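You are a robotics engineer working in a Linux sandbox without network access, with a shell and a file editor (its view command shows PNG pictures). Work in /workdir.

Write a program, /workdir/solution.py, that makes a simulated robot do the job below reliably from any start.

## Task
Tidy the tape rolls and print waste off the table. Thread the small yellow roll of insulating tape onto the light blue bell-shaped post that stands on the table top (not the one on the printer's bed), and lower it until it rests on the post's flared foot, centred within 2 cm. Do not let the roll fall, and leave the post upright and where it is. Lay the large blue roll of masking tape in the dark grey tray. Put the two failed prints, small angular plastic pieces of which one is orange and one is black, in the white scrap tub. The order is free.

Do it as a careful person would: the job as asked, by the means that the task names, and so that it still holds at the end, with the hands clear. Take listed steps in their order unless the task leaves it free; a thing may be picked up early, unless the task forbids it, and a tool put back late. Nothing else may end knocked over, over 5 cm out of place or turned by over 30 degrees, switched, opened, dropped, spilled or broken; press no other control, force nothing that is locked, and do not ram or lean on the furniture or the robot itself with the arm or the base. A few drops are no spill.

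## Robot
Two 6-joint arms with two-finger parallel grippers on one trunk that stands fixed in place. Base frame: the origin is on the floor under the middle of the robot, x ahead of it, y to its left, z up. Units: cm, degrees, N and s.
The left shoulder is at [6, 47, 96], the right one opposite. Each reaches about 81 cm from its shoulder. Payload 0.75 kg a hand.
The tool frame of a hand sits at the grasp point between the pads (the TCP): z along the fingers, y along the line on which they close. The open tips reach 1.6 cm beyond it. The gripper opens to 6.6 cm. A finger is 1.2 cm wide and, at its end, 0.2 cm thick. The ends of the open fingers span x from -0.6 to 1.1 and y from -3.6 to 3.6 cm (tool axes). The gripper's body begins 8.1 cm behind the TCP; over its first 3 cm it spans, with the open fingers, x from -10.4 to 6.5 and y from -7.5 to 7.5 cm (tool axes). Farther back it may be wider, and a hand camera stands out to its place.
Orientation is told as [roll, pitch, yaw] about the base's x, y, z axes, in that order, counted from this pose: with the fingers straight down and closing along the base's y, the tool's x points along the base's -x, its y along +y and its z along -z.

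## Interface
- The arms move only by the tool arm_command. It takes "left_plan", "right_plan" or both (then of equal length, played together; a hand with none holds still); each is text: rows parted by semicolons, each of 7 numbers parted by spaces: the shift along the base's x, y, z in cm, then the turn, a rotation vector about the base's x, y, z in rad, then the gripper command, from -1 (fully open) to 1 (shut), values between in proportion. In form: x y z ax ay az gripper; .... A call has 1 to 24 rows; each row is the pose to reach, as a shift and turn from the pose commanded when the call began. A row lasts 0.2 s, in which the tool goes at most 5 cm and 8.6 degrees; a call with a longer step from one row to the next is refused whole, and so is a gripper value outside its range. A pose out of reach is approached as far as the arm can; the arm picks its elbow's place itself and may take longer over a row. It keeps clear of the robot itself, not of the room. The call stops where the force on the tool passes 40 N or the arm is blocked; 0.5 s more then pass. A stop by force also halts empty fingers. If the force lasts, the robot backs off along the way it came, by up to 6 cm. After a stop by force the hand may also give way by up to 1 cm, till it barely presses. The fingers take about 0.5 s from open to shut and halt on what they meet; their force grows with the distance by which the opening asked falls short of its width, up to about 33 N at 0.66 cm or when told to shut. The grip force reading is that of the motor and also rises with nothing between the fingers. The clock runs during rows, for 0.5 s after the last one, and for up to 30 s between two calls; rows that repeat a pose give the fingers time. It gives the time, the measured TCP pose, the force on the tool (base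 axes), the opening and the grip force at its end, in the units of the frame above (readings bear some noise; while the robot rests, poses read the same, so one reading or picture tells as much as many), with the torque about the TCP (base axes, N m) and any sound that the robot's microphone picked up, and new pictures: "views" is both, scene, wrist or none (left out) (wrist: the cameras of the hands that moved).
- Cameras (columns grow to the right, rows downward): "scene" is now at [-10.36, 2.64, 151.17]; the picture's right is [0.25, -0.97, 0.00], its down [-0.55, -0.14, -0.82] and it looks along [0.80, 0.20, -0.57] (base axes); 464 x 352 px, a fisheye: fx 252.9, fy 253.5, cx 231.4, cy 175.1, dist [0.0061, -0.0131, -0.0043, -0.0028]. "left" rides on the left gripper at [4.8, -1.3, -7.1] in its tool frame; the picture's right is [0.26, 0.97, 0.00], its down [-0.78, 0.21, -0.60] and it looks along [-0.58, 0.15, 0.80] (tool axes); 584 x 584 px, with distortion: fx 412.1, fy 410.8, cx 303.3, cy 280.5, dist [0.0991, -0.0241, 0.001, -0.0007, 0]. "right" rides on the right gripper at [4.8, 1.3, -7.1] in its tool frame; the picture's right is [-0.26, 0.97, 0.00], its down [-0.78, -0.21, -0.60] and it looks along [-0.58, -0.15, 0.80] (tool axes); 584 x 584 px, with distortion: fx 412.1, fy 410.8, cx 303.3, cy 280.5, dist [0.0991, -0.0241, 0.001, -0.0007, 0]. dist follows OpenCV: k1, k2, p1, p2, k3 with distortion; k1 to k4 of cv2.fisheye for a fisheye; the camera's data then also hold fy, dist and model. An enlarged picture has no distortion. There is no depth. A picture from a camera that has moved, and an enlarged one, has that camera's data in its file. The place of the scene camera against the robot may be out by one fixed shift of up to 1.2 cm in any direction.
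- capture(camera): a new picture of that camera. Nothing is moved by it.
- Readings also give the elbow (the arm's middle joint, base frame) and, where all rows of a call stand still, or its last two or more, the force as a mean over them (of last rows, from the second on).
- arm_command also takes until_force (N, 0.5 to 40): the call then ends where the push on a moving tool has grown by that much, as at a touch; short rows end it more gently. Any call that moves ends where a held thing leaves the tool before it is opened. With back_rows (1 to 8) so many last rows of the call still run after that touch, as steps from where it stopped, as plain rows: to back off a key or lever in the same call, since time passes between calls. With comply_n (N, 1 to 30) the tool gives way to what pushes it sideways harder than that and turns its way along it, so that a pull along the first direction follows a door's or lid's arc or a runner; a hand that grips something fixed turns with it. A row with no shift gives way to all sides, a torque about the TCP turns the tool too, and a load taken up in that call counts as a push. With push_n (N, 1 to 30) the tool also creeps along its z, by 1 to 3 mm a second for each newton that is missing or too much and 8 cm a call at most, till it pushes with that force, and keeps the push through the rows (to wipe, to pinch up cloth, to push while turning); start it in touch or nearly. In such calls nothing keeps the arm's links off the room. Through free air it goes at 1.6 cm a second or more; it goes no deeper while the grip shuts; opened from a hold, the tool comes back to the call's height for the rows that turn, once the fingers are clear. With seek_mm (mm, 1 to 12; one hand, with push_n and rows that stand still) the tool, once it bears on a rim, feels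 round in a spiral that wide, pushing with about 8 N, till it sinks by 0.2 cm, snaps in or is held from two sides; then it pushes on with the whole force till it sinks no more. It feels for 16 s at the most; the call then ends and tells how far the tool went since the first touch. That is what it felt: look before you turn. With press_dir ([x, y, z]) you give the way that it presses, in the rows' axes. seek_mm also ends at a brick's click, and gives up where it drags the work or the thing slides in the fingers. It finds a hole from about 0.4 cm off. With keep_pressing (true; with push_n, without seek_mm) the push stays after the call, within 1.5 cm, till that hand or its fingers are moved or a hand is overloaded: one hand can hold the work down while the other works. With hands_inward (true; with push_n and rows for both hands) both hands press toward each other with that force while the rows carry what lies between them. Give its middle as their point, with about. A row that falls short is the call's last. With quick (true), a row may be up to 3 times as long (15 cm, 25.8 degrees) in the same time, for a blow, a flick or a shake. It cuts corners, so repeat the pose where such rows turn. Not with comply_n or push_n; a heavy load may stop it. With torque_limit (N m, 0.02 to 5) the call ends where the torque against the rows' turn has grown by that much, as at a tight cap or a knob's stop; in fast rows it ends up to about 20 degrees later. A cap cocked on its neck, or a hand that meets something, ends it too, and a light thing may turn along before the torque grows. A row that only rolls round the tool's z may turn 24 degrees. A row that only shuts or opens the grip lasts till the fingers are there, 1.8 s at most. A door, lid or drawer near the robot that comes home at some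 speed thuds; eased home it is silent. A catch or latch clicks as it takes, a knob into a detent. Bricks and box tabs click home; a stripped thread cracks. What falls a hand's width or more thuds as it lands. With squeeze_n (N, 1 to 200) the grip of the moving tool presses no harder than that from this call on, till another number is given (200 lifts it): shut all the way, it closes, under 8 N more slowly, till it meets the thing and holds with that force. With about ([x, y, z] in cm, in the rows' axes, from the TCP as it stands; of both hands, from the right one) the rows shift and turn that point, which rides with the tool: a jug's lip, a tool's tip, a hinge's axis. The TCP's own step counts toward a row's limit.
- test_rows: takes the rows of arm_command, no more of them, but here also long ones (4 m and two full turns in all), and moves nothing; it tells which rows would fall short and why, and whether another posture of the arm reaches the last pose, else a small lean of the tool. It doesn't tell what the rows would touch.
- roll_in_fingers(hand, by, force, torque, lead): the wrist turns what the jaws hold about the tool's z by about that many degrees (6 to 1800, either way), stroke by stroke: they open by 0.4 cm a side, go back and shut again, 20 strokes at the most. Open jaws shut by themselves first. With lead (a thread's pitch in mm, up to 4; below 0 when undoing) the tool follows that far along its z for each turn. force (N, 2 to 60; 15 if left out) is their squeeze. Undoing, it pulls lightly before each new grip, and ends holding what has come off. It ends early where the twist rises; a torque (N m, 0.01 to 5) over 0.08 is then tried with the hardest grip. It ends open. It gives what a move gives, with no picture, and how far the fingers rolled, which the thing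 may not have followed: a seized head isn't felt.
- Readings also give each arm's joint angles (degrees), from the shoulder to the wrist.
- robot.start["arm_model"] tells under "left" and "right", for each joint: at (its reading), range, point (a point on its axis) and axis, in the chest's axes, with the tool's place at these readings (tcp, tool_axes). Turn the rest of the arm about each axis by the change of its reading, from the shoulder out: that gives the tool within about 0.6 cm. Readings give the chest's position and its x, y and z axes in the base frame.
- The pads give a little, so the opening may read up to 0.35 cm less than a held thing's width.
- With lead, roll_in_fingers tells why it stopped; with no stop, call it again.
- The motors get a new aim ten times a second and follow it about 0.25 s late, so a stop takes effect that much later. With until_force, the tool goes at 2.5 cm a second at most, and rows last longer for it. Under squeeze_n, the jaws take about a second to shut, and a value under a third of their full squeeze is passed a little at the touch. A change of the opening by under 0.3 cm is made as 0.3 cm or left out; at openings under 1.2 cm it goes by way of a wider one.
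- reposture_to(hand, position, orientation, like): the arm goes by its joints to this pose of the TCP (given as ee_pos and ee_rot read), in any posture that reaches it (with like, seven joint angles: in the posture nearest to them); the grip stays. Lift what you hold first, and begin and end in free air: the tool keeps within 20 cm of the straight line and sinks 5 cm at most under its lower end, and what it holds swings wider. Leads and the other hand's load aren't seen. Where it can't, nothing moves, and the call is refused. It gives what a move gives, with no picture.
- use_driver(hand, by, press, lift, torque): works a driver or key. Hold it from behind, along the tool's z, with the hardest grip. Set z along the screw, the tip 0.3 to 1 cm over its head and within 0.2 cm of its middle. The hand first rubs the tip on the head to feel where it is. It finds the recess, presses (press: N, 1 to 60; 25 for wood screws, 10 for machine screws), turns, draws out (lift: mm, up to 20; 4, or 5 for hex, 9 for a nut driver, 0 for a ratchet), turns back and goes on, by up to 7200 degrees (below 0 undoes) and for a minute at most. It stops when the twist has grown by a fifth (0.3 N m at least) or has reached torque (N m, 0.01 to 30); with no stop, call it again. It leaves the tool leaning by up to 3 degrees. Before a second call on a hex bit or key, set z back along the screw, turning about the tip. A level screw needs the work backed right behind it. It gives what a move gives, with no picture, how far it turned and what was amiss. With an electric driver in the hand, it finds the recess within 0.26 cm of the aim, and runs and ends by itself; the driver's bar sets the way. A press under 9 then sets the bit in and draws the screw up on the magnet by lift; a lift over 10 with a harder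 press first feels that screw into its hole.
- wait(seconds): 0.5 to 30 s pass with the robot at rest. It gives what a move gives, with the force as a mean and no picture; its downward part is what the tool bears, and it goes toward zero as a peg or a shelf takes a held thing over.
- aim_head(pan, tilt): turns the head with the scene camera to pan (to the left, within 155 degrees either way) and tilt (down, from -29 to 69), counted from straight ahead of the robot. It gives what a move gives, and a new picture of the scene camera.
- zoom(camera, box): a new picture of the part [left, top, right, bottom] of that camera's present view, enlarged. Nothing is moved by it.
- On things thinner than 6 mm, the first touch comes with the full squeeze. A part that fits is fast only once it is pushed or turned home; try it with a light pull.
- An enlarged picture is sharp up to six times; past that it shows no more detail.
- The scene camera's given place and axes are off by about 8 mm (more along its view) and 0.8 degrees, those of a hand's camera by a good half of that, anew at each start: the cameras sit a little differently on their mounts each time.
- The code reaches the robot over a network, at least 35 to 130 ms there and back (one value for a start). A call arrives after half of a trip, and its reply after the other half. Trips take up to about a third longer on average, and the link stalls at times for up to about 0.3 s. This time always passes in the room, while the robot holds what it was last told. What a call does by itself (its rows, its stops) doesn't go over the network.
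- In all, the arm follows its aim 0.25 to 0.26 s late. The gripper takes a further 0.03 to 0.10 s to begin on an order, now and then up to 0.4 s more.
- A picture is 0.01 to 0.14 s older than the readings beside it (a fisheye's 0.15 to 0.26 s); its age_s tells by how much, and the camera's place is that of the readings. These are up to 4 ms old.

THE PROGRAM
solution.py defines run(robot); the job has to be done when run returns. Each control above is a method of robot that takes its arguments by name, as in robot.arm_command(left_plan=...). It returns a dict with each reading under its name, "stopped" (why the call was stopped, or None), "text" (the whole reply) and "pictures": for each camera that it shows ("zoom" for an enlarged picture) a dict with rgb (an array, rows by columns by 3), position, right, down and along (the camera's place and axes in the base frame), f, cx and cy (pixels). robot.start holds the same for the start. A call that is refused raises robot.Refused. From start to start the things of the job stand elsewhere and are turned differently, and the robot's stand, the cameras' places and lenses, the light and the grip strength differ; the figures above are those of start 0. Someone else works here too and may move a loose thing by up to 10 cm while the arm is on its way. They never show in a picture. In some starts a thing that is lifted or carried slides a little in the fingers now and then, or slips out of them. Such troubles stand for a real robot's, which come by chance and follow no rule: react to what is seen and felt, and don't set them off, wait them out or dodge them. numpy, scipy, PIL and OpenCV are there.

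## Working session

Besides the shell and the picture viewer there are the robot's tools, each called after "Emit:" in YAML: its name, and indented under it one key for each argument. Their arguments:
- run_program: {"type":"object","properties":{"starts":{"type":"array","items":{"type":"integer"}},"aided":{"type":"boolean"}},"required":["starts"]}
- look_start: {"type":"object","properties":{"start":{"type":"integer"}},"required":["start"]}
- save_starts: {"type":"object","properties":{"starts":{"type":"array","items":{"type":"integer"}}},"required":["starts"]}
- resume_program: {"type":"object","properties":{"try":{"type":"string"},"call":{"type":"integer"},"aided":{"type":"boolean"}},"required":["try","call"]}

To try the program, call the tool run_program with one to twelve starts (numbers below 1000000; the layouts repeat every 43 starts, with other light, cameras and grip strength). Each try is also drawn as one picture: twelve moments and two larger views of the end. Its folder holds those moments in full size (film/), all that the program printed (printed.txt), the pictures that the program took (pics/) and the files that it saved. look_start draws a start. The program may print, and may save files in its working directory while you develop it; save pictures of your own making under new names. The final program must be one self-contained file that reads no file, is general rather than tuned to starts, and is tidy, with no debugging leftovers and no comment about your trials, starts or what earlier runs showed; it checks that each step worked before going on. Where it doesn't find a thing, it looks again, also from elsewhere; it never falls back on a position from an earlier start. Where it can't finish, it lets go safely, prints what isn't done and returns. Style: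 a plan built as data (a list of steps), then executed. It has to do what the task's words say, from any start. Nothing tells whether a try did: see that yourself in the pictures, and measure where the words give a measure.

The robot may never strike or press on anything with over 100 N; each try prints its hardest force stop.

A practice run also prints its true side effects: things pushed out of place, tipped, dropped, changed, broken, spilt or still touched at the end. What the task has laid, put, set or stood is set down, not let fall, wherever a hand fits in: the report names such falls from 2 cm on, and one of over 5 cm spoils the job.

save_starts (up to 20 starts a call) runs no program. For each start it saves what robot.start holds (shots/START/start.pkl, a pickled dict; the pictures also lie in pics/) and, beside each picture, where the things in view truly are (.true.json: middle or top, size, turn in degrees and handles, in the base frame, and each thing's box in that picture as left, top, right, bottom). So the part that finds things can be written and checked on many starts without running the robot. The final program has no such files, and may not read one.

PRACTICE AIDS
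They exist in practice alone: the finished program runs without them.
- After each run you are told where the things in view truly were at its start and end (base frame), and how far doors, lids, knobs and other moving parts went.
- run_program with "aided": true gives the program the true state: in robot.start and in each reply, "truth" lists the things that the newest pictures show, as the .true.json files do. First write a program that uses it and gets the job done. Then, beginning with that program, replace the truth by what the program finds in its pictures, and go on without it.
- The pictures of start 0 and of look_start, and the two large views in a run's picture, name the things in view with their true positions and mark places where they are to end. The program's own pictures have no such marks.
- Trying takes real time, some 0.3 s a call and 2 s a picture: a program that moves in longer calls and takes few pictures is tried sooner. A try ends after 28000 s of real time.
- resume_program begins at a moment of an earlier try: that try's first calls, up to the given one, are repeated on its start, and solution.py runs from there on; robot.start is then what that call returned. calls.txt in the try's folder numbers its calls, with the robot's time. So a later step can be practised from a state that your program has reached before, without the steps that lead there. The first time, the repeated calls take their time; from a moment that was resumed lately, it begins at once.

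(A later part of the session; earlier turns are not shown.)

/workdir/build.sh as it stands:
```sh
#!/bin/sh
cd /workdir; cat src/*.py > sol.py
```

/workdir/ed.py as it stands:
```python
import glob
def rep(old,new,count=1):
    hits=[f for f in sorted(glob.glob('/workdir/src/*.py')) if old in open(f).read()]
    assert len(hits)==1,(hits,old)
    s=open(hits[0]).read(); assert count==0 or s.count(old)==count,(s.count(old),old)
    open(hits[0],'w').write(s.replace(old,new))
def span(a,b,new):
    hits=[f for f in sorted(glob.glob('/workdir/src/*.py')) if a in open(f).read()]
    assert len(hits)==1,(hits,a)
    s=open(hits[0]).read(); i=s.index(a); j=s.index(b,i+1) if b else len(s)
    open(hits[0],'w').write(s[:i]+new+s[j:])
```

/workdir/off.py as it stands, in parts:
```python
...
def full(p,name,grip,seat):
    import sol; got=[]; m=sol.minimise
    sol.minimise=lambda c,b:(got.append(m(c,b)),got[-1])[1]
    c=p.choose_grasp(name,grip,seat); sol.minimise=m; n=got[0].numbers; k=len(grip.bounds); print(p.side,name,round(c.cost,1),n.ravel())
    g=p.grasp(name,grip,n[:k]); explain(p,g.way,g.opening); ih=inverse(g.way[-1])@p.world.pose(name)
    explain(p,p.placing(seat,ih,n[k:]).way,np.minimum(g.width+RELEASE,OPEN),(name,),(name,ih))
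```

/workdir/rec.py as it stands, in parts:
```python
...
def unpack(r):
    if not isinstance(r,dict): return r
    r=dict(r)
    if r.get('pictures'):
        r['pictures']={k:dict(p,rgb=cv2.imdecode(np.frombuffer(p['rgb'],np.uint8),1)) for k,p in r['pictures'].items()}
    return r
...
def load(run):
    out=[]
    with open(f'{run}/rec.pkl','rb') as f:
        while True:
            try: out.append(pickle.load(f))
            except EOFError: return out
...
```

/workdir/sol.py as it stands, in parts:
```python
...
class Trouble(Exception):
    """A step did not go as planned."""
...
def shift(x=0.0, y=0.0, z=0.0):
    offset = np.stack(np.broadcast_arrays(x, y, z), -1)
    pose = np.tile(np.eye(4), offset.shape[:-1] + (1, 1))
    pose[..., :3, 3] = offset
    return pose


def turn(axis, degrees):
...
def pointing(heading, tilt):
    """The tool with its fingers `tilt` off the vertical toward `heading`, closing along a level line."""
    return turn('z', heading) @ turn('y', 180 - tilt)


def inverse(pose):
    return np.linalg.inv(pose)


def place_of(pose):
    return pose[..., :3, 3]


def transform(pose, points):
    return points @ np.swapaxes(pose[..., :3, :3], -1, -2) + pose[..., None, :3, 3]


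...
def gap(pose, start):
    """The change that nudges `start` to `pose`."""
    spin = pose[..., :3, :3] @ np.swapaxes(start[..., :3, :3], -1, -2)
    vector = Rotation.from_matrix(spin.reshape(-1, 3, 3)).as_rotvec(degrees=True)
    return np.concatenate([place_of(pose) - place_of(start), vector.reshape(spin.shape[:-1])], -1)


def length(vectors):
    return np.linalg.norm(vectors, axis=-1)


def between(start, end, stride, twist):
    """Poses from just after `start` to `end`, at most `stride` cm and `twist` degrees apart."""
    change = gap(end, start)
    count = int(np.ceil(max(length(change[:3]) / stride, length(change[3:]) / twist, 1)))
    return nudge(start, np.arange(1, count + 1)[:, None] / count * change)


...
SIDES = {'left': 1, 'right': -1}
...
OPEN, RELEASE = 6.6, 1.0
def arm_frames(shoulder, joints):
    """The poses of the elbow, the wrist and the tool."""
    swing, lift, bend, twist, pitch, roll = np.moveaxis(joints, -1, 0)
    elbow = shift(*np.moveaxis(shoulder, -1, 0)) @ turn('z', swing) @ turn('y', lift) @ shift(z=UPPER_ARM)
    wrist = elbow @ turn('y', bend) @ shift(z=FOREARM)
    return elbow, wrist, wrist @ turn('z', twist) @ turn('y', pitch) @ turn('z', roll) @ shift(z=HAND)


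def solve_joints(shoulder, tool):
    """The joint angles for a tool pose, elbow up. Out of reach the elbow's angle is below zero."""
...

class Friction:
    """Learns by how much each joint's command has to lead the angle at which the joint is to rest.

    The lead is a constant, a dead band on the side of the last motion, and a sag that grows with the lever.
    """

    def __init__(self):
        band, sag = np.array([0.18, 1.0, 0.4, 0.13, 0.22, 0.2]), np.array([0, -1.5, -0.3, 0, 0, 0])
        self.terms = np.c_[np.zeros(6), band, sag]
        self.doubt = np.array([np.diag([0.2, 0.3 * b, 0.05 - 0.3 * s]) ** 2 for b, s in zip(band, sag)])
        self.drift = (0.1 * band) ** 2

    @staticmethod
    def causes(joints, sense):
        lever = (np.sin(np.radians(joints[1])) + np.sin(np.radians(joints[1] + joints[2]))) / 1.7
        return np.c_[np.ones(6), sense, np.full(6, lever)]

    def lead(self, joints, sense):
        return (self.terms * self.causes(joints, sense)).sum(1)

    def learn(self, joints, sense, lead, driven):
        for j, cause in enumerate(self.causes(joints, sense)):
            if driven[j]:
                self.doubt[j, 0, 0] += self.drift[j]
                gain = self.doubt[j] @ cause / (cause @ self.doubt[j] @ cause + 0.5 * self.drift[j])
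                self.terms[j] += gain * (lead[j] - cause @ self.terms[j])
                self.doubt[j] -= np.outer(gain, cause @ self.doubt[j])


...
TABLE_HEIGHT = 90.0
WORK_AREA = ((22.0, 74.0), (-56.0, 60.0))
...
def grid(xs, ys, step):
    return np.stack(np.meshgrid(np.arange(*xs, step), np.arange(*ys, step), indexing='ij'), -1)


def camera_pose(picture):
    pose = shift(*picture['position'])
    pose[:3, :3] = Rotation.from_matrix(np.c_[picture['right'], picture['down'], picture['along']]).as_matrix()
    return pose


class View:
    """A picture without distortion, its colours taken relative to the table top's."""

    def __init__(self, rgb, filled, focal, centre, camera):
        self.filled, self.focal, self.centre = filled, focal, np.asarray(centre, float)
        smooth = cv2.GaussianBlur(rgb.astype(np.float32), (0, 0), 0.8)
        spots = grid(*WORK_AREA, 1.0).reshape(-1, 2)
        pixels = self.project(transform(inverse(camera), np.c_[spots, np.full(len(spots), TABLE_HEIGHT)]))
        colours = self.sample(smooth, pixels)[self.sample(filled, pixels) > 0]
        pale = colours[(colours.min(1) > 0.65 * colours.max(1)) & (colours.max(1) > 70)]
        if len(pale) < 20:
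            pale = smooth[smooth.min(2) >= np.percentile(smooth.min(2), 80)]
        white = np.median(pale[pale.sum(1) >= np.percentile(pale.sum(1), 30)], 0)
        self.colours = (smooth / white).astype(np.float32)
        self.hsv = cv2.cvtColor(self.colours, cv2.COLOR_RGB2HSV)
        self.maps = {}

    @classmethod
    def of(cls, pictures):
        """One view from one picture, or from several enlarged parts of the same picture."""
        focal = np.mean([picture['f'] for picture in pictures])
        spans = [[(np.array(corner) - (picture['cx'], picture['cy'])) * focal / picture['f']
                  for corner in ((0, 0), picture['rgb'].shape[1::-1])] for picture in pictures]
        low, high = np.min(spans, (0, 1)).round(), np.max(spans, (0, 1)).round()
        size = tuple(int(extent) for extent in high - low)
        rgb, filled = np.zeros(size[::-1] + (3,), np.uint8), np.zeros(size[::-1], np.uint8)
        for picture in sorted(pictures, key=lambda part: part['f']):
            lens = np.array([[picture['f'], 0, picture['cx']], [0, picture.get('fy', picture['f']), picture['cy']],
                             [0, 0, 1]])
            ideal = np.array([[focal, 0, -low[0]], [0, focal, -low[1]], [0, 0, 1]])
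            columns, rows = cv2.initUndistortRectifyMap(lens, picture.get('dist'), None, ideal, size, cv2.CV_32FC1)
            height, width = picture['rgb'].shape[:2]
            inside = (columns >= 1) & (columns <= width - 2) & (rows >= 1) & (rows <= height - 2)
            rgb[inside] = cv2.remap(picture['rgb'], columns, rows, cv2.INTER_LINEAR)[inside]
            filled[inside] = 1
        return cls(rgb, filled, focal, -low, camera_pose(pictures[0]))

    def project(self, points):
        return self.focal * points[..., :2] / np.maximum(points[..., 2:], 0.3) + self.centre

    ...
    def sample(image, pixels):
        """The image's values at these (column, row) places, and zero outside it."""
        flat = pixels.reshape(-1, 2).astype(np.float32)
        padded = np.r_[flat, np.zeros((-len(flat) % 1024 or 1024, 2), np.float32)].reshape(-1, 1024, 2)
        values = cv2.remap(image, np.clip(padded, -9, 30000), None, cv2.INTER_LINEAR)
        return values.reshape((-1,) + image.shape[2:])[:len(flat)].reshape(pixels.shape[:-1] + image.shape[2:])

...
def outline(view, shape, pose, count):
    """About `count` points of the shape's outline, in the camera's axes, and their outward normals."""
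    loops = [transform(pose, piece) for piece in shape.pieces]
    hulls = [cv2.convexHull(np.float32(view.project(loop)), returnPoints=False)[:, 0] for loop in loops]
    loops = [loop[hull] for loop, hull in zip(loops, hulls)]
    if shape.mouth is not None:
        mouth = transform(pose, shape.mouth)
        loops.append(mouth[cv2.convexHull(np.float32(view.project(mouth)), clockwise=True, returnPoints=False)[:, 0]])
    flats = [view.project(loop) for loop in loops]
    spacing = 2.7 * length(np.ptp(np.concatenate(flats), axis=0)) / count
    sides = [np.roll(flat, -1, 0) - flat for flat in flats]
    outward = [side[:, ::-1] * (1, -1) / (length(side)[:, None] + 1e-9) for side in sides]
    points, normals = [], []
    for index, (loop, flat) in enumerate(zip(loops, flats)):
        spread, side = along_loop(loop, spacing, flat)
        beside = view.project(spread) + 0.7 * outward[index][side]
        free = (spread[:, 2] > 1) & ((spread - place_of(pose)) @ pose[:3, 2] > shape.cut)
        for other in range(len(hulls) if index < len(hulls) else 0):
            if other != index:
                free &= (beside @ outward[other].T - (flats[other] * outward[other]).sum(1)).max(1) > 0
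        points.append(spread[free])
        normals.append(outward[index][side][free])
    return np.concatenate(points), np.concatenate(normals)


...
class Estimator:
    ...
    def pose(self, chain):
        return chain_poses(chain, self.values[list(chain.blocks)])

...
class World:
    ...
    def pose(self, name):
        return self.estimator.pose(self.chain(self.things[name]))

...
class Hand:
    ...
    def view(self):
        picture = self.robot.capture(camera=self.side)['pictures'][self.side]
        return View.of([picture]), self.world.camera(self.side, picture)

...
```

```bash
cd /workdir; mkdir -p bak; cp -r src bak/src_ctx4; cat > /tmp/e1.py <<'E'
from ed import rep, span
span('class Friction:', None, '''def lead(joints, sense):
    """How far the commands must lead these joint angles: by a dead band along the last motion, and by the sag."""
    lever = length(place_of(arm_frames(np.zeros(3), joints)[1] @ shift(z=6))[:2]) / 50
    band = np.array([0.12, 0.18 + 0.93 * lever, 0.38, 0.07, 0.2, 0.09])
    return sense * band - np.array([0, 1.4 * lever, 0.4, 0, 0.08, 0])


class Arm:
    """Drives one arm to joint angles as they are read."""

    def __init__(self, robot, side):
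        self.robot, self.side = robot, side
        self.shoulder = np.array([6.0, 47.0 * SIDES[side], 96.0])
        self.home = solve_joints(self.shoulder, shift(25, self.shoulder[1], 118) @ pointing(0, 0))
        self.sense, self.opening, self.aim = np.zeros(6), OPEN, None
        self.read(robot.start)

    def read(self, reply):
        roll, pitch, yaw = reply[f'{self.side}_ee_rot']
        self.reading = (shift(*reply[f'{self.side}_ee_pos']) @ turn('z', yaw) @ turn('y', pitch)
                        @ turn('x', roll) @ pointing(0, 0))
        self.joints = solve_joints(self.shoulder, self.reading)
        self.posture = list(reply[f'{self.side}_joint angles'])
        self.width = reply[f'{self.side}_grip_width']

    def command(self, joints):
        return arm_frames(self.shoulder, joints + lead(joints, self.sense))[2]

    def reset(self, joints):
        """Goes to `joints` by an absolute command. Rows count from the last command, which is then known."""
        self.sense = np.zeros(6)
        aim = self.command(joints)
        orientation = Rotation.from_matrix((aim @ pointing(0, 0))[:3, :3]).as_euler('xyz', degrees=True)
        with suppress(self.robot.Refused):
            self.read(self.robot.reposture_to(hand=self.side, position=place_of(aim).tolist(),
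                                              orientation=orientation.tolist(), like=self.posture))
        self.aim = aim

    def follow(self, path):
        """Runs through the joint angles of `path` and settles."""
        rows, resting = [self.aim], self.joints
        for joints in path:
            moving = np.abs(joints - resting) > 0.04
            self.sense = np.where(moving, np.sign(joints - resting), self.sense)
            resting = np.where(moving, joints, resting)
            rows.extend(between(rows[-1], self.command(joints), 4.5, 8))
        self.play(rows[1:] + rows[-1:] * 3)

    def grip(self, opening):
        if opening != self.opening:
            self.opening = opening
            self.play([self.aim] * 5)

    def play(self, poses):
        for first in range(0, len(poses), 24):
            chunk = np.array(poses[first:first + 24])
            rows = gap(chunk, self.aim)
            rows = np.c_[rows[:, :3], np.radians(rows[:, 3:]), np.full(len(rows), 1 - 2 * self.opening / OPEN)]
            plan = ';'.join(' '.join(f'{value:.5f}' for value in row) for row in rows)
            reply = self.robot.arm_command(**{f'{self.side}_plan': plan}, views='none')
            self.read(reply)
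            self.aim = chunk[-1]
            if reply['stopped']:
                self.reset(self.joints)
                raise Trouble(f"the {self.side} arm was stopped: {reply['stopped']}")
''')

span('    def __init__(self, rgb, filled, focal, centre, camera):','    @classmethod','''    def __init__(self, rgb, filled, focal, centre, camera, whites):
        """`whites` gathers the table's colour in this camera's pictures, as some of them show little of it."""
        self.filled, self.focal, self.centre = filled, focal, np.asarray(centre, float)
        smooth = cv2.GaussianBlur(rgb.astype(np.float32), (0, 0), 0.8)
        spots = grid(*WORK_AREA, 1.0).reshape(-1, 2)
        pixels = self.project(transform(inverse(camera), np.c_[spots, np.full(len(spots), TABLE_HEIGHT)]))
        colours = self.sample(smooth, pixels)[self.sample(filled, pixels) > 0]
        pale = colours[(colours.min(1) > 0.65 * colours.max(1)) & (colours.max(1) > 70)]
        if len(pale) < 20:
            pale = smooth[smooth.min(2) >= np.percentile(smooth.min(2), 80)]
        whites.append(np.median(pale[pale.sum(1) >= np.percentile(pale.sum(1), 30)], 0))
        usual = np.median(whites[:3], 0)
        self.colours = np.float32(smooth / usual / np.clip(whites[-1].sum() / usual.sum(), 0.8, 1.15))
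        self.hsv = cv2.cvtColor(self.colours, cv2.COLOR_RGB2HSV)
        self.maps = {}

''')
rep('def of(cls, pictures):','def of(cls, pictures, whites):')
rep('camera_pose(pictures[0]))\n\n    def project','camera_pose(pictures[0]), whites)\n\n    def project')
rep('''    spacing = 2.7 * length(np.ptp(np.concatenate(flats), axis=0)) / count
''','''    size = np.array(view.filled.shape[::-1])
    spacing = 2.7 * length(np.clip(np.ptp(np.concatenate(flats), axis=0), 10, size)) / count
''')
rep('''        free = (spread[:, 2] > 1) & ((spread - place_of(pose)) @ pose[:3, 2] > shape.cut)
''','''        free = (spread[:, 2] > 1) & ((spread - place_of(pose)) @ pose[:3, 2] > shape.cut)
        free &= (np.abs(beside - size / 2) < size / 2 + 0.5 * size.min()).all(1)
''')
rep('''    """About `count` points of the shape's outline, in the camera's axes, and their outward normals."""''',
'''    """About `count` points of the outline in and near the picture, in the camera's axes, and their normals."""''')
E
python /tmp/e1.py; ./build.sh; python - <<'E'
from rec import *
import numpy as np
from sol import *
np.set_printoptions(precision=2,suppress=True,linewidth=200)
for run in ('runs/013_start1','runs/011_start48','runs/011_start83'):
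    R=load(run); w={'left':[],'right':[]}
    for n,(name,kw,r) in enumerate(R):
        if name=='capture':
            p=unpack(r)['pictures'][kw['camera']]; v=View.of([p],w[kw['camera']])
    for k in w:
        a=np.array(w[k]); print(run,k,len(a)); print(' sum',a.mean(1).round().astype(int)); print(' b/r',(a[:,2]/a[:,0]*100).round().astype(int))
print({k:(v if k!='rgb' else v.shape) for k,v in unpack([r for n,kw,r in R if n=='aim_head'][0])['pictures']['scene'].items()})
print({k:(v if k!='rgb' else v.shape) for k,v in unpack([r for n,kw,r in R if n=='zoom'][0])['pictures']['zoom'].items()})
print([r for n,kw,r in R if n=='reposture_to'][0]['text'][:600])
E
```

```text
runs/013_start1 left 30
 sum [114 151 133 122 149  92  96  95  92  89 107  92  93 127 150 163 157 140 131 140 144 164 163 158 134 147 135 138 133 135]
 b/r [ 82  84  83  82  84  90 110 120 119 119  82 112 118  83  84  83  83  89  87  88  88  84  83  84  86  88  89  89  88  89]
runs/013_start1 right 32
 sum [164 155 169 150 149 172 157 161 142 147 126 101 153 149 154 156 165 139 163 146 133 127 110 112 107 114 148 145 122 105 100 149]
 b/r [84 85 85 84 85 85 84 84 84 82 80 77 84 84 84 84 83 83 83 83 83 80 80 81 80 80 83 83 79 80 76 84]
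runs/011_start48 left 2
 sum [161 145]
 b/r [84 85]
runs/011_start48 right 3
 sum [161 148 147]
 b/r [81 81 81]
runs/011_start83 left 2
 sum [146 142]
 b/r [89 89]
runs/011_start83 right 3
 sum [156 163 158]
 b/r [100 100  98]
{'position': array([-10.99,  -0.02, 149.3 ]), 'right': array([-0., -1.,  0.]), 'down': array([-0.71,  0.  , -0.71]), 'along': array([ 0.71, -0.  , -0.71]), 'f': 252.9, 'cx': 231.4, 'cy': 175.1, 'fy': 253.5, 'dist': array([ 0.01, -0.01, -0.  , -0.  ]), 'model': 'fisheye', 'age_s': 0.182, 'rgb': (352, 464, 3)}
{'position': array([-10.99,  -0.02, 149.3 ]), 'right': array([-0., -1.,  0.]), 'down': array([-0.71,  0.  , -0.71]), 'along': array([ 0.71, -0.  , -0.71]), 'f': 659.8, 'cx': 605.3, 'cy': 225.2, 'age_s': 0.176, 'rgb': (464, 464, 3)}
t: 0.9
left_ee_pos: [29.89, 47.03, 117.57]
left_ee_rot: [0.1, 0.4, 0.2]
left_wrist_force: [-9.8, -1.1, -14.6]
left_ft_torque: [0.04, -0.4, 0.03]
left_grip_width: 6.59
left_gripper_force: 0.1
left_joint angles: [0.0, -18.3, 0.0, 86.4, -0.1, 112.4, 0.2]
left_elbow: [2.21, 47.0, 126.38]
right_ee_pos: [31.03, -28.13, 115.79]
right_ee_rot: [-0.4, 0.4, 0.0]
right_wrist_force: [-2.7, -2.3, -5.1]
right_ft_torque: [0.31, -0.28, 0.06]
right_grip_width: 6.59
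right_gripper_force: 0.1
right_joint angles: [37.1, -5.5, 0.0, 77.4, -0.1, 108.8, 37.0]
right_elbow: [8.4, -45.2, 126.4]
chest position: [0.0, -0.01
```

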